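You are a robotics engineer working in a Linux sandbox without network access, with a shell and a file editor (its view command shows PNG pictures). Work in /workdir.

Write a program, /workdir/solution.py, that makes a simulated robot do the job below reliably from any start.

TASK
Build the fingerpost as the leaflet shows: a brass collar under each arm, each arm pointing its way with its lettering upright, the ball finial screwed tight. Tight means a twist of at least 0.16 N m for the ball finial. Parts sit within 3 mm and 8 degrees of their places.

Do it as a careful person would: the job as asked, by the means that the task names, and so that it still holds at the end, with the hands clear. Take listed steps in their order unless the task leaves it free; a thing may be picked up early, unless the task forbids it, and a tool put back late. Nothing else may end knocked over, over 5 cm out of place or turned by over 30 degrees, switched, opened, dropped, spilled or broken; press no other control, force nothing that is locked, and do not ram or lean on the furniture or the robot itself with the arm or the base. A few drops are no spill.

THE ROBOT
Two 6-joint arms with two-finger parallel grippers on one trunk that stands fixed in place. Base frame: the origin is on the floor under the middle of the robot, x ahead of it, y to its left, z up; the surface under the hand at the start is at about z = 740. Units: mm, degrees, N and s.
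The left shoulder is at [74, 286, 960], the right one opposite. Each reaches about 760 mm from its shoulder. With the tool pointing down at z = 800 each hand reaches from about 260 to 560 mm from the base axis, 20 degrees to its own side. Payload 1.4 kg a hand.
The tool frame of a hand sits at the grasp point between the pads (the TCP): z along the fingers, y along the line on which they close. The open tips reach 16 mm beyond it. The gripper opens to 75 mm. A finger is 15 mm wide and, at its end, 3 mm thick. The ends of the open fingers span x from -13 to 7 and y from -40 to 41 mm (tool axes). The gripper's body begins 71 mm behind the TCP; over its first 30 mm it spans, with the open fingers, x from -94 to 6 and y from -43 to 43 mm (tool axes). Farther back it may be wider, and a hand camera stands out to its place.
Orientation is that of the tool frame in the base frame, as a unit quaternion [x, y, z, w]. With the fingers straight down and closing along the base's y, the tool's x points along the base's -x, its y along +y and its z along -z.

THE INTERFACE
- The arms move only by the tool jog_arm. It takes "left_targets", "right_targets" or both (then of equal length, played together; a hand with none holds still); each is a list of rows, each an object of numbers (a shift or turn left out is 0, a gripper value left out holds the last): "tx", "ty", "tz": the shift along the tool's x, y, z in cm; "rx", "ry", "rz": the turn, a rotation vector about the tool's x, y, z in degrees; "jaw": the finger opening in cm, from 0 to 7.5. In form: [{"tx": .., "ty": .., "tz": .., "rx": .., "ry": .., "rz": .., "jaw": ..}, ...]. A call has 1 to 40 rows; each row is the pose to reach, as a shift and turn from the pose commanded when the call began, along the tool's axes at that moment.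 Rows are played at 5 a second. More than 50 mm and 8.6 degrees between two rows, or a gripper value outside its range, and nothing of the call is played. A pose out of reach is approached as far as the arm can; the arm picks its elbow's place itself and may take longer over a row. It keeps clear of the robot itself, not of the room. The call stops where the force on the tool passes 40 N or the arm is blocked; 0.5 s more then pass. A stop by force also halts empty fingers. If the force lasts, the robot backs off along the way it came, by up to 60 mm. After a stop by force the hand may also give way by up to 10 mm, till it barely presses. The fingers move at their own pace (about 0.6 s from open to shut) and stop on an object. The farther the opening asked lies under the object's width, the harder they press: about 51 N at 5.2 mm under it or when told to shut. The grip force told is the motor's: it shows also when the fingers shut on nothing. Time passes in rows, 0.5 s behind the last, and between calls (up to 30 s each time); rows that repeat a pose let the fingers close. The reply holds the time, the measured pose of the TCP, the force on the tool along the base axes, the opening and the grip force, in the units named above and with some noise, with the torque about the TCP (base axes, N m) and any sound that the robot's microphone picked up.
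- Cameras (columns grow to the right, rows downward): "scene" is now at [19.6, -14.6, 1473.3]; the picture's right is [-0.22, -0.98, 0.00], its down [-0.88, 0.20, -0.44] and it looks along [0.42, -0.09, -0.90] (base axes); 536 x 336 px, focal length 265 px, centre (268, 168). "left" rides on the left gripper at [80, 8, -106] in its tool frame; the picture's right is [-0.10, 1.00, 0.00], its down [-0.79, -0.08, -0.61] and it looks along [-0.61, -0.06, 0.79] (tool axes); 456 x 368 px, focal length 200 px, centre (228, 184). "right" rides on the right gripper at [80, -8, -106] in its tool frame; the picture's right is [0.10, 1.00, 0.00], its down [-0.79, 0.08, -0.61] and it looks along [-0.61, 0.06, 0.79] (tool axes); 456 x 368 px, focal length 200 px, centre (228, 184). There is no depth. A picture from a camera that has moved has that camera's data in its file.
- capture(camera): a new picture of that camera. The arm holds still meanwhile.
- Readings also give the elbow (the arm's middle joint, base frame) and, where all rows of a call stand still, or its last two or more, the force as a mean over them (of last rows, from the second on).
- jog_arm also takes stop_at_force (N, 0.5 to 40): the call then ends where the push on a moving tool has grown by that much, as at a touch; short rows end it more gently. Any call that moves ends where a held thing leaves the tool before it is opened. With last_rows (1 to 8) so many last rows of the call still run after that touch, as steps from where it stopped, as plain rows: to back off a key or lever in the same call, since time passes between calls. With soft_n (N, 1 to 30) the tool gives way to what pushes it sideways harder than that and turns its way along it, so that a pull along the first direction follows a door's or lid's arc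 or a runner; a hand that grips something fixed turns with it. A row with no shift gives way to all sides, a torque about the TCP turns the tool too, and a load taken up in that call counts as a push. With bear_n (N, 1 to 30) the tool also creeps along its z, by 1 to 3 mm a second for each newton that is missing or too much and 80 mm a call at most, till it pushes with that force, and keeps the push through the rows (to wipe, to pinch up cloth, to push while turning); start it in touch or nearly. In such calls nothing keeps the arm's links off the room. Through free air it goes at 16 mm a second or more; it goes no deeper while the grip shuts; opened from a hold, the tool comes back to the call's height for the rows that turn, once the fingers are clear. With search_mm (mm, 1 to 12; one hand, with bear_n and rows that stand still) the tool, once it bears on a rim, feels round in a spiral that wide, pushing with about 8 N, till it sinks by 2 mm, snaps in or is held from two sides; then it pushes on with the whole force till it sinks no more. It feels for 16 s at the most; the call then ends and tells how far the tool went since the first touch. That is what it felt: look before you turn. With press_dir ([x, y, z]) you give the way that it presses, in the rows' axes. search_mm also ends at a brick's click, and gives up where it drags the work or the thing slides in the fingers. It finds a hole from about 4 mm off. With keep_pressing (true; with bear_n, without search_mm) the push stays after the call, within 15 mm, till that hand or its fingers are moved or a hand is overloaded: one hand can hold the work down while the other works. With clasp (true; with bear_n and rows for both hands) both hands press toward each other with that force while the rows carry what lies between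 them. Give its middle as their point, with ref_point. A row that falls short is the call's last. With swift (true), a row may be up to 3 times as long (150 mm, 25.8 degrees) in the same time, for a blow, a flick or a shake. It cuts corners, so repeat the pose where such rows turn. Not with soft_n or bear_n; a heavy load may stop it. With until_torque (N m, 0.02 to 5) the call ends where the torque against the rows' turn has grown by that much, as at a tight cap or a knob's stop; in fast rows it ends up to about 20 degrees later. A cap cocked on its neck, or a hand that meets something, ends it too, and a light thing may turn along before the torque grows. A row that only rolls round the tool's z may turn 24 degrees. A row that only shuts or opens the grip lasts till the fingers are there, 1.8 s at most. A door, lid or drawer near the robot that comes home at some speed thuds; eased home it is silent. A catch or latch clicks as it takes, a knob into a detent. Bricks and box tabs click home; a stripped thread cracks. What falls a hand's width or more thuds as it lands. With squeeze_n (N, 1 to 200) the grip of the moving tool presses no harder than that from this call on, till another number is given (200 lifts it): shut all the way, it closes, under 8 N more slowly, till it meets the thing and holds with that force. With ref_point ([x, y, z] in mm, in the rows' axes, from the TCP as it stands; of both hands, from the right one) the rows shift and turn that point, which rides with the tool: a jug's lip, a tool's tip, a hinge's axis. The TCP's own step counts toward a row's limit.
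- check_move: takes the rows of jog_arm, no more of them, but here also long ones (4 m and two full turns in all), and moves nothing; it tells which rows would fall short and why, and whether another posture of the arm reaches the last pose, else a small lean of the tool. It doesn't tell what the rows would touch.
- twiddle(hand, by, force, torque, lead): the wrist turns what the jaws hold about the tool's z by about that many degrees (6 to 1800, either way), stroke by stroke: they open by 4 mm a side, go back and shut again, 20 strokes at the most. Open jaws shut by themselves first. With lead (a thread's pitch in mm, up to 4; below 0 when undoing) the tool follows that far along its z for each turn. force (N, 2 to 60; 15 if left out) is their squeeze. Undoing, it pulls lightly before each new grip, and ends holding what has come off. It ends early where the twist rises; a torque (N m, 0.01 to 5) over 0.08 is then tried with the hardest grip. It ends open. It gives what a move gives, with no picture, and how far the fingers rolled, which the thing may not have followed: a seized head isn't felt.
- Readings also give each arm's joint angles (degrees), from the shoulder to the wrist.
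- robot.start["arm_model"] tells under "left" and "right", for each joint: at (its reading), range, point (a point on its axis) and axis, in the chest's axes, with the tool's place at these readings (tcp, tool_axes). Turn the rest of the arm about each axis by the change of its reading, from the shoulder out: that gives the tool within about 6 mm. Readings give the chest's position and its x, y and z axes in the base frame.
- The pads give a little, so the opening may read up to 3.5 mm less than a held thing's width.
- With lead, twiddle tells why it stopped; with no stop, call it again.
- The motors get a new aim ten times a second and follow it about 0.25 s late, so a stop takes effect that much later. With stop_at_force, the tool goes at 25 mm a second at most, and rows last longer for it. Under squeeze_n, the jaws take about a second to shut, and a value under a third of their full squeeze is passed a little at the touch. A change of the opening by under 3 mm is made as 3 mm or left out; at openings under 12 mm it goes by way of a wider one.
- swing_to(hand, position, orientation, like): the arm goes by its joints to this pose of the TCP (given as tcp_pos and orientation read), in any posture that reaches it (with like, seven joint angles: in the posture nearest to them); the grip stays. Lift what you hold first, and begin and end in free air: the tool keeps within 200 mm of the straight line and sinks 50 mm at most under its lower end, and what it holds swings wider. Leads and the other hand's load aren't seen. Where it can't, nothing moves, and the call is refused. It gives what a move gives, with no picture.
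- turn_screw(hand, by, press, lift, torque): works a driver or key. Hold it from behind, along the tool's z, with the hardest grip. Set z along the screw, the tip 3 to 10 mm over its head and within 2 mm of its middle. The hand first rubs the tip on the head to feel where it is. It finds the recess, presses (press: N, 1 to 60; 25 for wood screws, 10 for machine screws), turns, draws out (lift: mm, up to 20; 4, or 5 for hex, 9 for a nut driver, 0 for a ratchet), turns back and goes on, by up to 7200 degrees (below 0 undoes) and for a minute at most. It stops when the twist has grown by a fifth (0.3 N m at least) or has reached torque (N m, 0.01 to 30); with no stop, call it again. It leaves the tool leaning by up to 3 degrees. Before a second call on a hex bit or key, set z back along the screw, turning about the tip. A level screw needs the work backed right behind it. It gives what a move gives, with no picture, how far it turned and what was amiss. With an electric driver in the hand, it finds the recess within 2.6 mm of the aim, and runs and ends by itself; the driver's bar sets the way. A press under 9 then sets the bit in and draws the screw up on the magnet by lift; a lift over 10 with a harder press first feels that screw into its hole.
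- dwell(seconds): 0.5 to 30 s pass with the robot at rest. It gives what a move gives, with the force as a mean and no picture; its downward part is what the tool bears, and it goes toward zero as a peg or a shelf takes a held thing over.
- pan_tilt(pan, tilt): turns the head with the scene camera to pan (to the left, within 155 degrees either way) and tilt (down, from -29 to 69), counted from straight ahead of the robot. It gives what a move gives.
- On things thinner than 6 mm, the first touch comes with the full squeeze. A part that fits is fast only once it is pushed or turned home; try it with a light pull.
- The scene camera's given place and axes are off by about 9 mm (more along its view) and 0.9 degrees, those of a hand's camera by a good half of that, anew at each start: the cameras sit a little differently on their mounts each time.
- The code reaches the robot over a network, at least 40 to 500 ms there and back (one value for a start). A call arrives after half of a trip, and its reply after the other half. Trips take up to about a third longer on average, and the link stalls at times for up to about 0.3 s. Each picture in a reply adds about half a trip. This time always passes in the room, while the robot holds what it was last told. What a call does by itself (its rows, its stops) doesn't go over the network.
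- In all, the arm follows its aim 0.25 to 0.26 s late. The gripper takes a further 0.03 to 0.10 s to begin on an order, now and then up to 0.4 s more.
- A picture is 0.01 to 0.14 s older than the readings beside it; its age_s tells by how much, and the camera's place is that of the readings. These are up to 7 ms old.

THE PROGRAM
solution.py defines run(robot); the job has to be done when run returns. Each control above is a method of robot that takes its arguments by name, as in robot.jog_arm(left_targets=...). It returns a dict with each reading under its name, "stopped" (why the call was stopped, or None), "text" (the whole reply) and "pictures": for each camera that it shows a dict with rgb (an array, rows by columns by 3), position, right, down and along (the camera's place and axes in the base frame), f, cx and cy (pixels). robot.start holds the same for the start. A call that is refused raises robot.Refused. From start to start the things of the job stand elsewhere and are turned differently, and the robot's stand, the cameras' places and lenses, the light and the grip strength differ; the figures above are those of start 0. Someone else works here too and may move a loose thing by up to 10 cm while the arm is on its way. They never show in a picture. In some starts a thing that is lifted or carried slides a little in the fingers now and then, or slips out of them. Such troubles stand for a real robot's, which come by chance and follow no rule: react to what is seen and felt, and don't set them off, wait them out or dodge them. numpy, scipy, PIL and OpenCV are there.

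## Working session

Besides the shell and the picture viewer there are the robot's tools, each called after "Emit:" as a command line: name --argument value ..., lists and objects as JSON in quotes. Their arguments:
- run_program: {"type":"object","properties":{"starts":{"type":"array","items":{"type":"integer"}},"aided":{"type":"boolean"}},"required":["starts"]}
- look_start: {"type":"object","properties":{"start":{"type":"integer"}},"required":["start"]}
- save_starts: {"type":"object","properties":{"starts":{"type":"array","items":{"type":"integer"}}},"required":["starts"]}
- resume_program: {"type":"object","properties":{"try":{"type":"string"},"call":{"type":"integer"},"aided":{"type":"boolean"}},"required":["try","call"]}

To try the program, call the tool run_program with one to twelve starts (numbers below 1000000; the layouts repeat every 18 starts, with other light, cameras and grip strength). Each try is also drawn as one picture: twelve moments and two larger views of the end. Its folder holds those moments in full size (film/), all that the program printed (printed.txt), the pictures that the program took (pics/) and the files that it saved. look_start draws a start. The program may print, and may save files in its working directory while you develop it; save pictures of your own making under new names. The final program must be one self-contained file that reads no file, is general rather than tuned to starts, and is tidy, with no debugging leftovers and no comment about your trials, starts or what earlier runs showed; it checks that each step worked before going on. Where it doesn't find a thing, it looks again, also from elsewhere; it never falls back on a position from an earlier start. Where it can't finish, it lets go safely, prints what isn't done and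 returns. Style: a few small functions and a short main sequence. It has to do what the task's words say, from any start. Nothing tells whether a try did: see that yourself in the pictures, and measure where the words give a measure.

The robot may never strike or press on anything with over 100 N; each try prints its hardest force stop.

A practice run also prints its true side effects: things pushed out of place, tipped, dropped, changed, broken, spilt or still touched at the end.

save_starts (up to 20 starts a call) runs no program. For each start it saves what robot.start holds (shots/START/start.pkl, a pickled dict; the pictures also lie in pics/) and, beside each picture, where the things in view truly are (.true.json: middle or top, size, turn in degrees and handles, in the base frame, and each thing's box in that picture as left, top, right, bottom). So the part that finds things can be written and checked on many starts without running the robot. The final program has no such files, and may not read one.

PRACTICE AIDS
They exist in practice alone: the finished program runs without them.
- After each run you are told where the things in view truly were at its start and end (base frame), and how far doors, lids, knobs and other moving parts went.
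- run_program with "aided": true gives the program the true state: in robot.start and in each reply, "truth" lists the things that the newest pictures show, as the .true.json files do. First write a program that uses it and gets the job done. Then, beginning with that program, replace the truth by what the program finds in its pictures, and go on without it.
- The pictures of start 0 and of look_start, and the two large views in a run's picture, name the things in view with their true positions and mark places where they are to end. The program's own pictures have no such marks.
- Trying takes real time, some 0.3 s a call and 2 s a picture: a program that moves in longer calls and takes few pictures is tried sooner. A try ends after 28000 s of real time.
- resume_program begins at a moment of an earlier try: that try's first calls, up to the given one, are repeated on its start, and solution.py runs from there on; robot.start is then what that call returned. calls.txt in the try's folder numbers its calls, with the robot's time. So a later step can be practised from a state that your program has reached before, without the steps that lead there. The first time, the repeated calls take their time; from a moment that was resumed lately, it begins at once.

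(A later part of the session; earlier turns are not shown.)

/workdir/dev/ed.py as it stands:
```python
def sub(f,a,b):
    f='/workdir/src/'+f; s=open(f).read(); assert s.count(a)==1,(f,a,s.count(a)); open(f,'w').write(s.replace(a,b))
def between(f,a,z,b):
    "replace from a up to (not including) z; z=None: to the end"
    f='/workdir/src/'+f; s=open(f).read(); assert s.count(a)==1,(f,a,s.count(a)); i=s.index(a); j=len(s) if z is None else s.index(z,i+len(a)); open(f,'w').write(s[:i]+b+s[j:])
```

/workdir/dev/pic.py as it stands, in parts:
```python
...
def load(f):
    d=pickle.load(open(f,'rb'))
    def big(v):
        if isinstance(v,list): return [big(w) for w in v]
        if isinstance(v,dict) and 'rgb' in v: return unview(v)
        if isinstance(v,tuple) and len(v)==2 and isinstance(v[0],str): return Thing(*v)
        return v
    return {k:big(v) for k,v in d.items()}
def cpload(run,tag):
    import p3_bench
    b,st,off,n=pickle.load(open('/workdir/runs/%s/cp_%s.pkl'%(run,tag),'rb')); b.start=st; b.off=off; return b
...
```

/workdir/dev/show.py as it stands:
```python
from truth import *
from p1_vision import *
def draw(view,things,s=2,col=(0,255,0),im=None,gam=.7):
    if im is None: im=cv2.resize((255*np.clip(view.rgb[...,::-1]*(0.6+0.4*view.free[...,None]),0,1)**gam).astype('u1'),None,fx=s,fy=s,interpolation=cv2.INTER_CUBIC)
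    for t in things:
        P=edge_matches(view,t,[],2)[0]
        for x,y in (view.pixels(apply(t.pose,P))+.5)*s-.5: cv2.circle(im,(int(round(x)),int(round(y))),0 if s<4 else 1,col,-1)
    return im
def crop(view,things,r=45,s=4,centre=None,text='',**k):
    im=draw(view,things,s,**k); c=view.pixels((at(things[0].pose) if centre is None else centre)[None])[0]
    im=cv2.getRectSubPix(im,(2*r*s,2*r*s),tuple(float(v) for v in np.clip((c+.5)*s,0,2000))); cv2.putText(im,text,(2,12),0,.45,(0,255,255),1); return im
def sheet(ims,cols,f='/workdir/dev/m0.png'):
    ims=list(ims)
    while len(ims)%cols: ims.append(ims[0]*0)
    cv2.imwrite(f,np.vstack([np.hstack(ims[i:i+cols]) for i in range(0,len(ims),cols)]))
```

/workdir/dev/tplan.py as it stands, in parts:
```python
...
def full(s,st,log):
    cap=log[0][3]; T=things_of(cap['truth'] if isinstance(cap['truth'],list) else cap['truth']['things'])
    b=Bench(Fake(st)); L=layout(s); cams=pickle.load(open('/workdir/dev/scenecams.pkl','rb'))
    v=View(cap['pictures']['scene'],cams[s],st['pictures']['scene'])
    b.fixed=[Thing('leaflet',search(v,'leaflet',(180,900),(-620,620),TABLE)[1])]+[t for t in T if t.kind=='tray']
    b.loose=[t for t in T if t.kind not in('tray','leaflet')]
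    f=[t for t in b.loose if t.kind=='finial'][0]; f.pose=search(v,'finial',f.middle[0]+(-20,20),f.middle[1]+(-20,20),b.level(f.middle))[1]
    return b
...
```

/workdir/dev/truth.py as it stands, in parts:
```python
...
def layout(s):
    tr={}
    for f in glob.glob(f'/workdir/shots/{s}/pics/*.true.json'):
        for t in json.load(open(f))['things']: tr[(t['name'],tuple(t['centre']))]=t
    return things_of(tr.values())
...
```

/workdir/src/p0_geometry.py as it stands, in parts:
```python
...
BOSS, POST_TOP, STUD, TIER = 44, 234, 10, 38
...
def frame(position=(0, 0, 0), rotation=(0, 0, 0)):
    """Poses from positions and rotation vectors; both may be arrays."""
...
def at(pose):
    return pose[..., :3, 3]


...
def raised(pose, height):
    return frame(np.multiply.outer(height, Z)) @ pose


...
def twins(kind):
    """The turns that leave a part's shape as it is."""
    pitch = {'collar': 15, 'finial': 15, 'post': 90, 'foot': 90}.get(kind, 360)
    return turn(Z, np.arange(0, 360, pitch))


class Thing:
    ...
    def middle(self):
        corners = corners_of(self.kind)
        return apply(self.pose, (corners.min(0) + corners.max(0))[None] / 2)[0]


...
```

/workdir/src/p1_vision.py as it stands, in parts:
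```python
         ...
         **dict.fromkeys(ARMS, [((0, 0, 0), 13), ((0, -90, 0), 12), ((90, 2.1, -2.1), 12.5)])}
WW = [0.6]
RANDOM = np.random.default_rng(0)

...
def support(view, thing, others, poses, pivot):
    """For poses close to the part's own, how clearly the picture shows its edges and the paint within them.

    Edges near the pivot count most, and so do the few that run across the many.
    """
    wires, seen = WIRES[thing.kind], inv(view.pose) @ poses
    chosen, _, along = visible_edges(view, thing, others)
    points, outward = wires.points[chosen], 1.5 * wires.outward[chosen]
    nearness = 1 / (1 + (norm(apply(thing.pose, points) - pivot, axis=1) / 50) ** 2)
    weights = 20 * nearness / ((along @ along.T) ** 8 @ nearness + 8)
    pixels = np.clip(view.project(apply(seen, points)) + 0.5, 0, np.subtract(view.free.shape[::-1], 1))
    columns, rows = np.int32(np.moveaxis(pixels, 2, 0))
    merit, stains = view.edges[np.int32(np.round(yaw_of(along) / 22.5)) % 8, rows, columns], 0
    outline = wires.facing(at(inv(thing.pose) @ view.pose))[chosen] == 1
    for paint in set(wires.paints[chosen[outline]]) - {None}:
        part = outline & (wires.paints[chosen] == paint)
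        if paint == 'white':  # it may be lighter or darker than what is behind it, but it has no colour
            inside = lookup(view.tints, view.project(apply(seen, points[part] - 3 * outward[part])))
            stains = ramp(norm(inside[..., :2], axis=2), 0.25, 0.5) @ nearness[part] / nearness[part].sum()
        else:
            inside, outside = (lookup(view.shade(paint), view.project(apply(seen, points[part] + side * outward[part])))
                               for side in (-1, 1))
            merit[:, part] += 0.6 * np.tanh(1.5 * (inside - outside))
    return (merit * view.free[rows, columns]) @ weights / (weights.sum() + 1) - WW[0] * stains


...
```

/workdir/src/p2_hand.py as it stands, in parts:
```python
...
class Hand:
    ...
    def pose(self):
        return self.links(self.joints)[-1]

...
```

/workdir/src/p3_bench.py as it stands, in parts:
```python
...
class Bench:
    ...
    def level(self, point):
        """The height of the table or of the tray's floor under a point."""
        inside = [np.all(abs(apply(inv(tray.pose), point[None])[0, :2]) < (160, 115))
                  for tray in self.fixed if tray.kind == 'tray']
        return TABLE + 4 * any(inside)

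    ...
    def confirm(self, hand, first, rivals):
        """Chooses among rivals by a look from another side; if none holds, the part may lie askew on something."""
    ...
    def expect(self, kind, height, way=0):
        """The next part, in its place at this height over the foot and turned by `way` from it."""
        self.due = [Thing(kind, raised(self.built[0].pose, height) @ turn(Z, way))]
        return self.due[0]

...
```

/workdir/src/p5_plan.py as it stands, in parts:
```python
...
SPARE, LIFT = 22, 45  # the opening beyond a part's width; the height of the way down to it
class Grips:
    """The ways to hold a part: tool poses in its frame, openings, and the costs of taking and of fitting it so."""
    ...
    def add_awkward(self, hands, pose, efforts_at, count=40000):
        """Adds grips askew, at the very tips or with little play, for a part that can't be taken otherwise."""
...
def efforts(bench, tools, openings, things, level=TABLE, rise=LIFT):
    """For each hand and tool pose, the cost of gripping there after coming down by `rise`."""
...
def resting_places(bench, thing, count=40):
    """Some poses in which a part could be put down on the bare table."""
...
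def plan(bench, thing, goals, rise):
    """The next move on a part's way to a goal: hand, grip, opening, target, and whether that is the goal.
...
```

View /workdir/dev/m0.png

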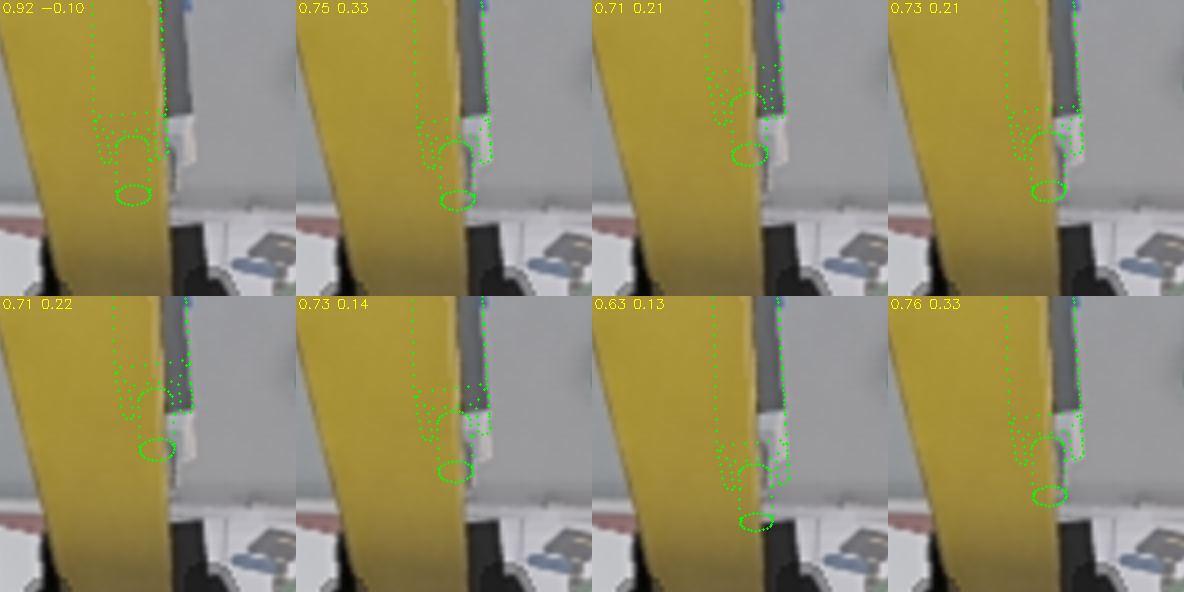

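```bash
cd /workdir/dev; export OMP_NUM_THREADS=1; cat > e1.py <<'E'
from ed import *
sub('p1_vision.py',"WW = [0.6]\n","")
sub('p1_vision.py',"WW[0] * stains","0.6 * stains")
E
python e1.py; sed -n 334,372p ../runs/038_start13/log.txt | cut -c1-170; cat > t16.py <<'E'
from pic import *
import builtins,time,sys
builtins.dbg=lambda *a,**k: print('  ',*a[2:8],end=' |') if a[0]=='plan' else 0
from p7_main import *
for s in map(int,sys.argv[1:]):
    b=cpload('038_start%d'%s,2); t=[x for x in b.loose if x.kind=='finial'][0]
    tr=[x for x in layout(s) if x.kind=='finial']
    d=load(sorted(glob.glob('/workdir/runs/038_start%d/d/*confirm.pkl'%s),key=lambda f:(load(f)['thing'].kind!='finial',f))[0]); t.pose=d['thing'].pose
    fin=b.expect('finial',POST_TOP+26.5); print(s,at(t.pose),t.pose[:3,2].round(2))
    for k in range(5):
        t0=time.time(); b.retrying=k>0
        try: plan(b,t,raised(fin.pose,8)@twins('finial'),35); print(' %.0fs'%(time.time()-t0))
        except Trouble as e: print(e)
E
python t16.py 13 3 > o0.txt & python t16.py 14 16 > o1.txt; wait; cat o0.txt o1.txt
```

```text
 558 1044s TROUBLE screw the finial tight no way to take the finial part 
 561 1059s spot foot 0.59 [373.6  16.8 740. ] 
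 563 1065s follow foot 0.85 [-0.4 -0.7 -0.2 -0.7  0.1 -0.4] ERR [-3.   2.1 -1.1] 0.4
 566 1072s spot finial 0.63 [ 629.4 -365.4  759. ] 
 568 1077s   seat finial 0.53 0.02 [ 1.3  3.   0.9  0.1 -0.   0.3] ERR [-244.9  370.9  236.5]
 571 1088s   seat finial 0.61 -0.03 [ 1.2 -4.8 -1.2 -0.1  0.   0. ] ERR [-245.1  363.1  234.4]
 571 1088s     route 25 1 2 [40. 40.] 
 573 1093s locate finial 30 1.71 [-1.  -0.   0.2] ERR [-0.8 -1.8  0.7]
 573 1093s locate finial 30 1.05 [0. 0. 1.] ERR [-6.5 -1.7  6. ]
 575 1098s   confirm [0.96, 0.57] [-1.5 -0.   0.9] ERR [-2.3 -1.8  1.6]
 575 1098s   beside tray 0.72 ERR [ 0.2 -1.6  0.9]
 575 1098s plan finial hand 0 cost 19.3 take 1.3/0.6 w 54 stage [524.9 -71.  756. ] q [-8. 64. 44. 52.  5. 85.] [ 18.  58.  57.  48. -13.  44.] 
 579 1113s pregrasp finial 0.94 like 0.81 [ 0.1  0.4  0.5 -0.  -0.  -0. ] ERR [-0.7 -1.4  1.3]
 584 1118s   grip [-3.3 -0.3 -3.5  0.1  0.5 -0. ] [ 0.1 -1.5  0.5] 
 587 1122s   lifted 29.7 [10.1 -2.  -3.6] 
 587 1122s     route 25 2 2 [28.6 20.1] 
 589 1127s   inspect 0.89 [ 1.8  0.1  1.4 -0.1  3.4 -0.5] 
 593 1133s   put [-0.9 -0.  -0.9  0.1  0.1  0.2] [-2.7 -0.8  0.1] 
 597 1139s locate finial 30 1.73 [-1.   0.   0.2] ERR [-2.   0.7 -0.4]
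 597 1139s locate finial 30 1.18 [0. 0. 1.] ERR [-3.4 -3.3  4.3]
 599 1143s   confirm [0.95, 0.49] [ 1.2 -0.6 -0.3] ERR [-0.8  0.1 -0.7]
 599 1143s   beside tray 0.66 ERR [-1.4 -2.5  0.3]
 599 1143s plan finial hand 1 cost 17.0 take 2.7/0.5 w 54 stage [539.7 101.7 756. ] q [-50.  75.  35.  57. -29. 113.] [ -7.  69.  46.  64.  36. -97.] 
 600 1162s     route 25 124 3 [40.  24.1] 
 606 1180s pregrasp finial 0.96 like 0.82 [ 1.1  2.7 -0.1  0.  -0.   0.2] ERR [-0.8  3.4 -0.5]
 614 1189s   grip [-1.   2.  -2.7  0.1  0.2 -0.2] [-3.1  4.8  3.8] 
 617 1193s   lifted 30.1 [ 3.7 -4.1 -2.8] 
 617 1193s     route 25 49 4 [21.2 20.1] 
 621 1210s   inspect 0.89 [-1.3 -0.4  1.3 -0.1  0.   0.2] 
 625 1216s   put [-1.3  1.5 -2.   0.3  0.1  0.1] [1.1 0.7 0.1] 
 627 1218s     route 25 1 3 [19.7 30. ] 
 629 1223s locate finial 30 1.75 [-1.  -0.   0.2] ERR [-1.9  0.4  0.1]
 629 1223s locate finial 30 1.23 [-0. -0.  1.] ERR [-7.6 -3.7  4.3]
 631 1227s   confirm [0.97, 0.52] [ 0.1  2.1 -0. ] ERR [-1.8  2.5  0.1]
 631 1227s plan finial hand 1 cost 9.9 take 0.1/0.0 w 54 stage [463.2 190.6 756. ] q [-18.  56.  59.  46.  22.  46.] [-19.  49.  72.  64. -25. -98.] 
 635 1246s pregrasp finial 0.89 like 0.82 [-0.3  2.8 -0.4 -0.  -0.  -0.2] ERR [-2.3  3.1 -0.3]
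 639 1251s   grip [ 0.5 -0.4  1.5 -0.  -0.1 -0.2] [0.5 0.5 0. ] 
 642 1255s   lifted 28.5 [ 0.   0.1 -1.1] 
 642 1255s     route 25 13 3 [17.5 18.8] 
13 [ 630.6 -350.8  760.9] [ 0.6 -0.8  0.2]
no way to take the finial part
   hand 0 cost 22.0 take 1.3/0.4 w 54 | 7s
no way to take the finial part
no way to take the finial part
no way to take the finial part
3 [ 629.4 -443.7  759.1] [-0.1 -1.   0.1]
   hand 0 cost 9.2 take 1.4/0.3 w 54 | 8s
   hand 0 cost 8.6 take 1.3/0.5 w 54 | 7s
   hand 0 cost 9.2 take 1.0/0.3 w 54 | 8s
   hand 0 cost 9.0 take 1.1/0.3 w 54 | 8s
   hand 0 cost 9.1 take 1.3/0.3 w 54 | 8s
14 [ 646.7 -276.7  760.3] [0.  1.  0.2]
   hand 0 cost 8.8 take 1.5/0.9 w 54 | 8s
   hand 0 cost 9.0 take 1.7/0.6 w 54 | 8s
   hand 0 cost 8.7 take 1.6/0.7 w 54 | 6s
   hand 0 cost 9.4 take 1.6/0.6 w 54 | 6s
   hand 0 cost 8.8 take 1.6/0.5 w 54 | 6s
16 [ 590.1 -343.7  760.3] [-0.7 -0.7  0.1]
   hand 0 cost 7.0 take 0.5/0.1 w 54 | 8s
   hand 0 cost 7.8 take 0.6/0.3 w 54 | 7s
   hand 0 cost 7.1 take 0.3/0.1 w 54 | 8s
   hand 0 cost 8.6 take 0.6/0.2 w 54 | 9s
   hand 0 cost 7.0 take 0.5/0.2 w 54 | 6s
```

```bash
cd /workdir/dev; export OMP_NUM_THREADS=1; cat > t29.py <<'E'
from pic import *
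import builtins,time,sys
builtins.dbg=lambda *a,**k:0
from p7_main import *
import p5_plan
b=cpload('038_start13',2); t=[x for x in b.loose if x.kind=='finial'][0]
d=load(sorted(glob.glob('/workdir/runs/038_start13/d/*confirm.pkl'),key=lambda f:(load(f)['thing'].kind!='finial',f))[0]); t.pose=d['thing'].pose
fin=b.expect('finial',POST_TOP+26.5); goals=raised(fin.pose,8)@twins('finial')
print([(x.kind,x.middle.round()) for x in b.fixed],b.room)
R=resting_places(b,t); print(len(R),np.int32(at(np.array(R))[:40,:2]).tolist())
grips,things=Grips('finial'),b.things(but=t); print(len(grips.poses),np.isfinite(grips.taking).sum(),np.isfinite(grips.building).sum())
eh=lambda tools,op:efforts(b,tools,op,things,b.level(t.middle))
grips.add_awkward(b.hands,t.pose,eh); taking=grips.taking+eh(t.pose@grips.poses,grips.openings); print(np.isfinite(taking).sum(1))
def costs_at(poses, extra, rise=LIFT,level=TABLE):
        costs, usable = np.full((len(poses), 2, len(extra)), np.inf), np.isfinite(extra)
        for cost, pose in zip(costs, poses):
            cost[:, usable] = extra[usable] + efforts(b, pose @ grips.poses[usable], grips.openings[usable], things, level,rise=rise)
        return costs
G=costs_at(goals,grips.building,35).min(0)
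for p in ((520,-80,740),(500,-250,744),(420,-300,744),(480,200,740),(450,380,744)):
  for rot,h in LYING['finial']:
    P=[frame(p,a*Z)@frame(h*Z,rot) for a in (range(0,360,30) if h<20 else [0])]
    S=costs_at(P,grips.taking/10,level=p[2])
    print(p,h,'from',(S+taking).min((1,2)).round(1),'to',(S+G).min((1,2)).round(1))
E
python t29.py
```

```text
[('leaflet', array([862., 111., 872.])), ('tray', array([ 492., -256.,  747.])), ('tray', array([490., 384., 746.])), ('rests', array([ 486., -195.,  747.]))] (array([ 330.1, -370.7]), array([651.7, 499.4]))
80 [[460, 184], [536, -46], [557, 24], [444, 190], [562, 4], [544, 47], [518, 34], [475, 169], [563, 105], [464, 147], [535, 169], [424, 187], [495, 191], [516, 85], [518, -65], [564, 67], [523, 185], [557, 164], [543, 72], [563, -14], [505, 29], [481, 204], [522, 64], [515, 147], [497, 173], [516, 132], [480, 194], [504, 208], [544, 111], [563, 153], [455, 170], [560, 134], [562, -26], [521, -15], [423, 166], [398, 214], [504, -92], [523, 213], [504, 111], [545, -70]]
1728 1728 216
[75  0]
(520, -80, 740) 16 from [1.5 1.4 1.6 1.5 inf inf inf inf inf inf 2.  1.3] to [inf inf inf inf inf inf inf inf inf 2.7 inf inf]
(520, -80, 740) 26 from [inf] to [0.2]
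(500, -250, 744) 16 from [1.3 1.3 1.3 1.4 inf inf 2.7 1.3 1.2 1.2 1.2 1.4] to [inf inf inf 2.5 1.8 inf inf inf inf 1.6 inf inf]
(500, -250, 744) 26 from [inf] to [0.2]
(420, -300, 744) 16 from [1.4 1.4 1.4 1.4 2.2 1.6 1.2 1.2 1.2 1.2 1.2 1.4] to [inf inf 2.7 1.4 1.7 inf inf inf 2.1 1.5 3.2 inf]
(420, -300, 744) 26 from [inf] to [0.2]
(480, 200, 740) 16 from [inf inf inf inf inf inf inf inf inf inf inf inf] to [inf inf 3.7 1.9 inf inf inf inf inf inf inf inf]
(480, 200, 740) 26 from [inf] to [0.2]
(450, 380, 744) 16 from [inf inf inf inf inf inf inf inf inf inf inf inf] to [inf inf inf 2.1 1.8 inf inf inf inf 1.6 2.3 inf]
(450, 380, 744) 26 from [inf] to [0.2]
```

```bash
cd /workdir/dev; export OMP_NUM_THREADS=1; python - <<'E'
from pic import *
ims=[]
for s,n in ((13,0),(13,2),(0,0),(16,0)):
    r='038_start%d'%s if s else '036_start0'
    fs=[f for f in sorted(glob.glob('/workdir/runs/%s/d/*confirm.pkl'%r)) if load(f)['thing'].kind=='finial']
    d=load(fs[n]); ims.append(cv2.resize(draw(d['view'],[],2,gam=.8),None,fx=.7,fy=.7,interpolation=cv2.INTER_AREA))
sheet(ims,2)
E
```

```text
(no output)
```

View /workdir/dev/m0.png

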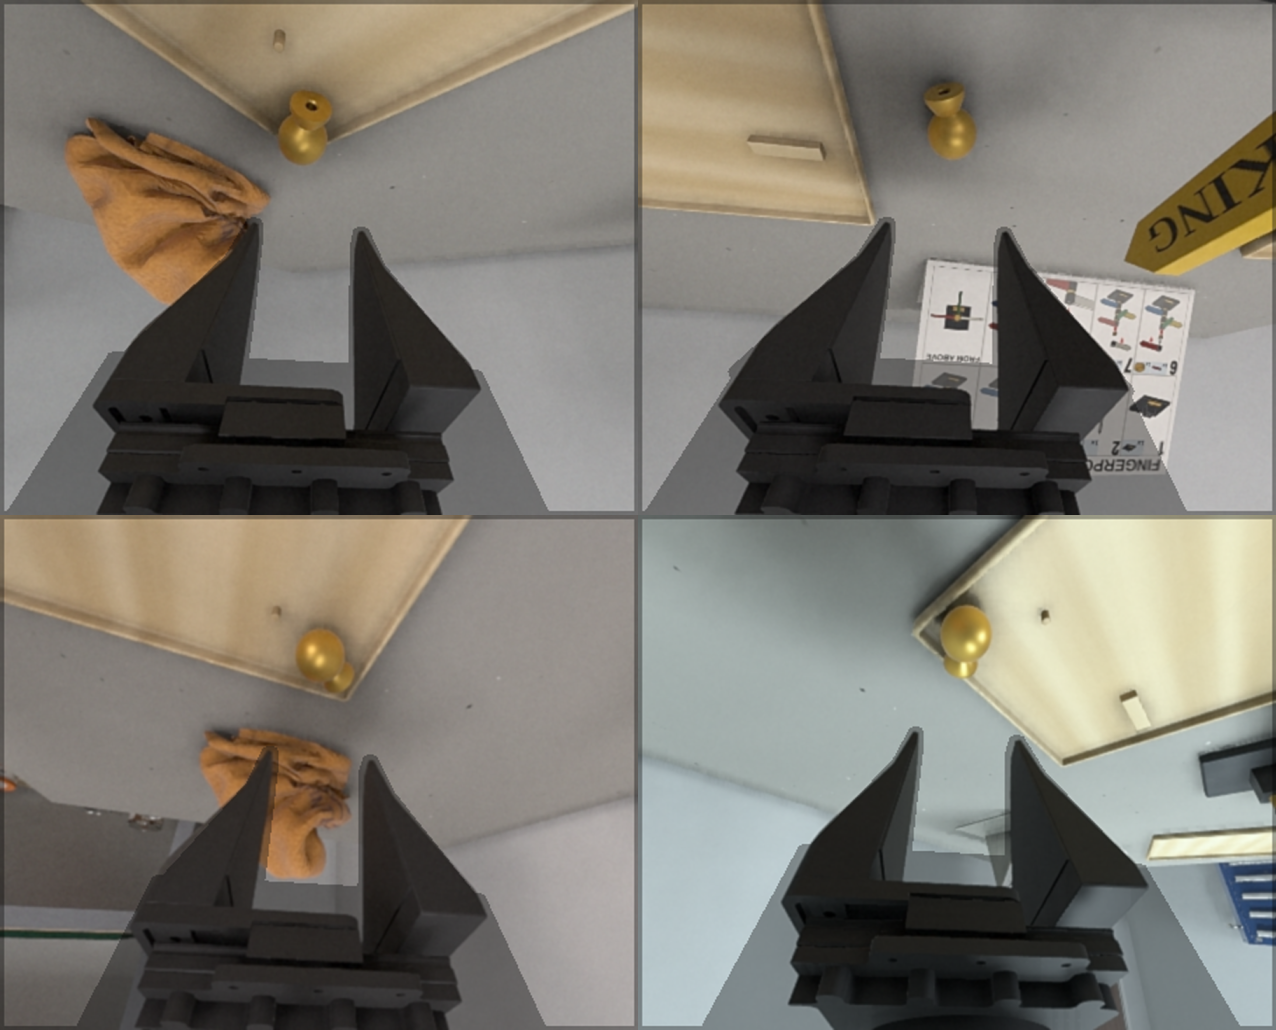

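```bash
cd /workdir; ls; wc -l src/*.py; cat dev/build.py; cat dev/harness.py
```

```text
dev
pics
runs
shots
solution.py
src
src_035
start0
  260 src/p0_geometry.py
  295 src/p1_vision.py
  191 src/p2_hand.py
  240 src/p3_bench.py
   92 src/p4_calibrate.py
  136 src/p5_plan.py
  246 src/p6_steps.py
  115 src/p7_main.py
 1575 total
import glob,re
out=[]
for f in sorted(glob.glob('/workdir/src/p[0-9]_*.py')):
    L=[l for l in open(f).read().rstrip('\n').split('\n') if not l.endswith('# dev') and not re.match(r'from p\d_',l)]
    out.append('\n'.join(L))
open('/workdir/dev/final.py','w').write('\n\n\n'.join(out)+'\n')
"""dev only: truth comparison, logging, checkpoints"""
import builtins,time,os,copy
from truth import *
def out(*a):
    with open('log.txt','a') as f: print(*a,file=f)
class Spy:
    def __init__(s,robot): s._r=robot; s.start=robot.start; s.Refused=robot.Refused; s.n=0; s.t=0; s.truth=[]; s.last=None; s.was={}; s.pics=[]
    def moved(s):
        for t in s.raw:
            n=t['name']; c=np.array(t['centre'],float)
            if 'collar' in n and 'tray' not in n or t.get('size') is None: continue
            now=(c,t['yaw'],t['tilt']); o=s.was.get(n)
            if o is None: s.was[n]=now
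            elif c[2]<775 and o[0][2]<775 and (norm(c-o[0])>4 or 'tray' in n and abs(o[1]-t['yaw'])>1.5): out('      [%d] MOVED %s'%(s.n,n),o,'->',now); s.was[n]=now
            elif c[2]>=775 or o[0][2]>=775: s.was[n]=now
    def __getattr__(s,k):
        f=getattr(s._r,k)
        def g(**a):
            r=f(**a); s.n+=1; s.t=r.get('time',s.t)
            if 'truth' in r and k=='capture': T=r['truth']; s.raw=T if isinstance(T,list) else T['things']; s.truth=things_of(s.raw); s.moved()
            if k=='capture': s.pics.append((s.n,a['camera'],r['pictures'][a['camera']]))
            else:
                s.last=r
                x=[l for l in r['text'].split('\n') if l and not l.startswith(('stops so far','left_','right_','left joints','right joints','time','chest','head'))]
                if x and not (k=='check_move' and 'short' not in r['text']): out('      [%d] %s'%(s.n,' | '.join(x)[:200]))
            del s.pics[:-3]
            return r
        return g
SPY=[None]; OFF=[np.zeros(3)]; SAVED=[0]
def true_of(t):
    c=[u for u in SPY[0].truth if u.kind==t.kind]
    return min(c,key=lambda u:norm(u.middle-t.middle)) if c else None
def err(t):
    u=true_of(t)
    if u is None: return ''
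    d=t.middle-u.middle; ax=2 if t.kind in('post','finial') else 0
    a=np.degrees(np.arccos(np.clip(t.pose[:3,ax]@u.pose[:3,ax],-1,1)))
    return 'ERR %s'%(d-OFF[0])+('' if t.kind in('collar','finial','tray') else ' %.1f'%a)
def save(tag,**k):
    for v in k.values():
        for w in (v if isinstance(v,list) else [v]):
            if hasattr(w,'shades'): w.shades={}; w.__dict__.pop('edges',None)
    def small(v):
        if isinstance(v,list): return [small(w) for w in v]
        if hasattr(v,'shades'): w=copy.copy(v); w.rgb=np.float16(v.rgb); w.neutral=(np.dstack([-np.diff(np.log(v.rgb+.05)),np.log(v.rgb+.05).max(2)])-v.tints)[0,0]; w.tints=None; w.free=np.uint8(v.free); return w.__dict__
        if hasattr(v,'kind'): return (v.kind,v.pose)
        return v
    os.makedirs('d',exist_ok=True); SAVED[0]+=1
    pickle.dump({a:small(b) for a,b in dict(k,truth=SPY[0].truth).items()},open('d/%04d_%s.pkl'%(SPY[0].n,tag),'wb'))
def dbg(*a,error=None,view=None,rel=None):
    if rel and true_of(rel[0]) and true_of(rel[1]): a=a+('REL',(rel[0].middle-rel[1].middle)-(true_of(rel[0]).middle-true_of(rel[1]).middle),'true',(at(true_of(rel[0]).pose)-at(true_of(rel[1]).pose)))
    if a[0]=='calibrated' and a[1]=='right' and true_of(error): OFF[0]=error.middle-true_of(error).middle; a=a+('OFF',OFF[0])
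    out('%4d %4.0fs'%(SPY[0].n,SPY[0].t),*a,err(error) if error is not None else '')
    if view is not None: save(a[0].strip(),view=view,thing=error)
builtins.dbg=dbg; builtins.save=save
def checkpoint(bench,tag):
    r=bench.robot; bench.robot=None
    for h in bench.hands: h.robot=None
    pickle.dump((bench,r.start,OFF[0],r.n),open('cp_%s.pkl'%tag,'wb')); bench.robot=r
    for h in bench.hands: h.robot=r
    dbg('CHECKPOINT',tag,'cpu %.0f'%time.process_time())
def restore(robot,f):
    bench,st,OFF[0],n=pickle.load(open(f,'rb')); r=SPY[0]=Spy(robot); r.start=st; r.n=n; bench.robot=r
    rep=r.dwell(seconds=.5)
    for h in bench.hands: h.robot=r; h.note(rep)
    return bench
def spy(robot): SPY[0]=Spy(robot); return SPY[0]

RESUME=[None]
def dev_start(bench,steps):
    if RESUME[0]:
        f,n=RESUME[0]; return restore(bench.robot,'/workdir/runs/%s/cp_%s.pkl'%(f,n)),steps[len(steps)-n:]
    bench.robot=spy(bench.robot)
    for h in bench.hands: h.robot=bench.robot
    return bench,steps
builtins.dev_start=dev_start; builtins.checkpoint=checkpoint
def run(robot):
    import p7_main
    if RESUME[0]: robot.start=pickle.load(open('/workdir/runs/%s/cp_%s.pkl'%RESUME[0],'rb'))[1]
    p7_main.run(robot)
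```

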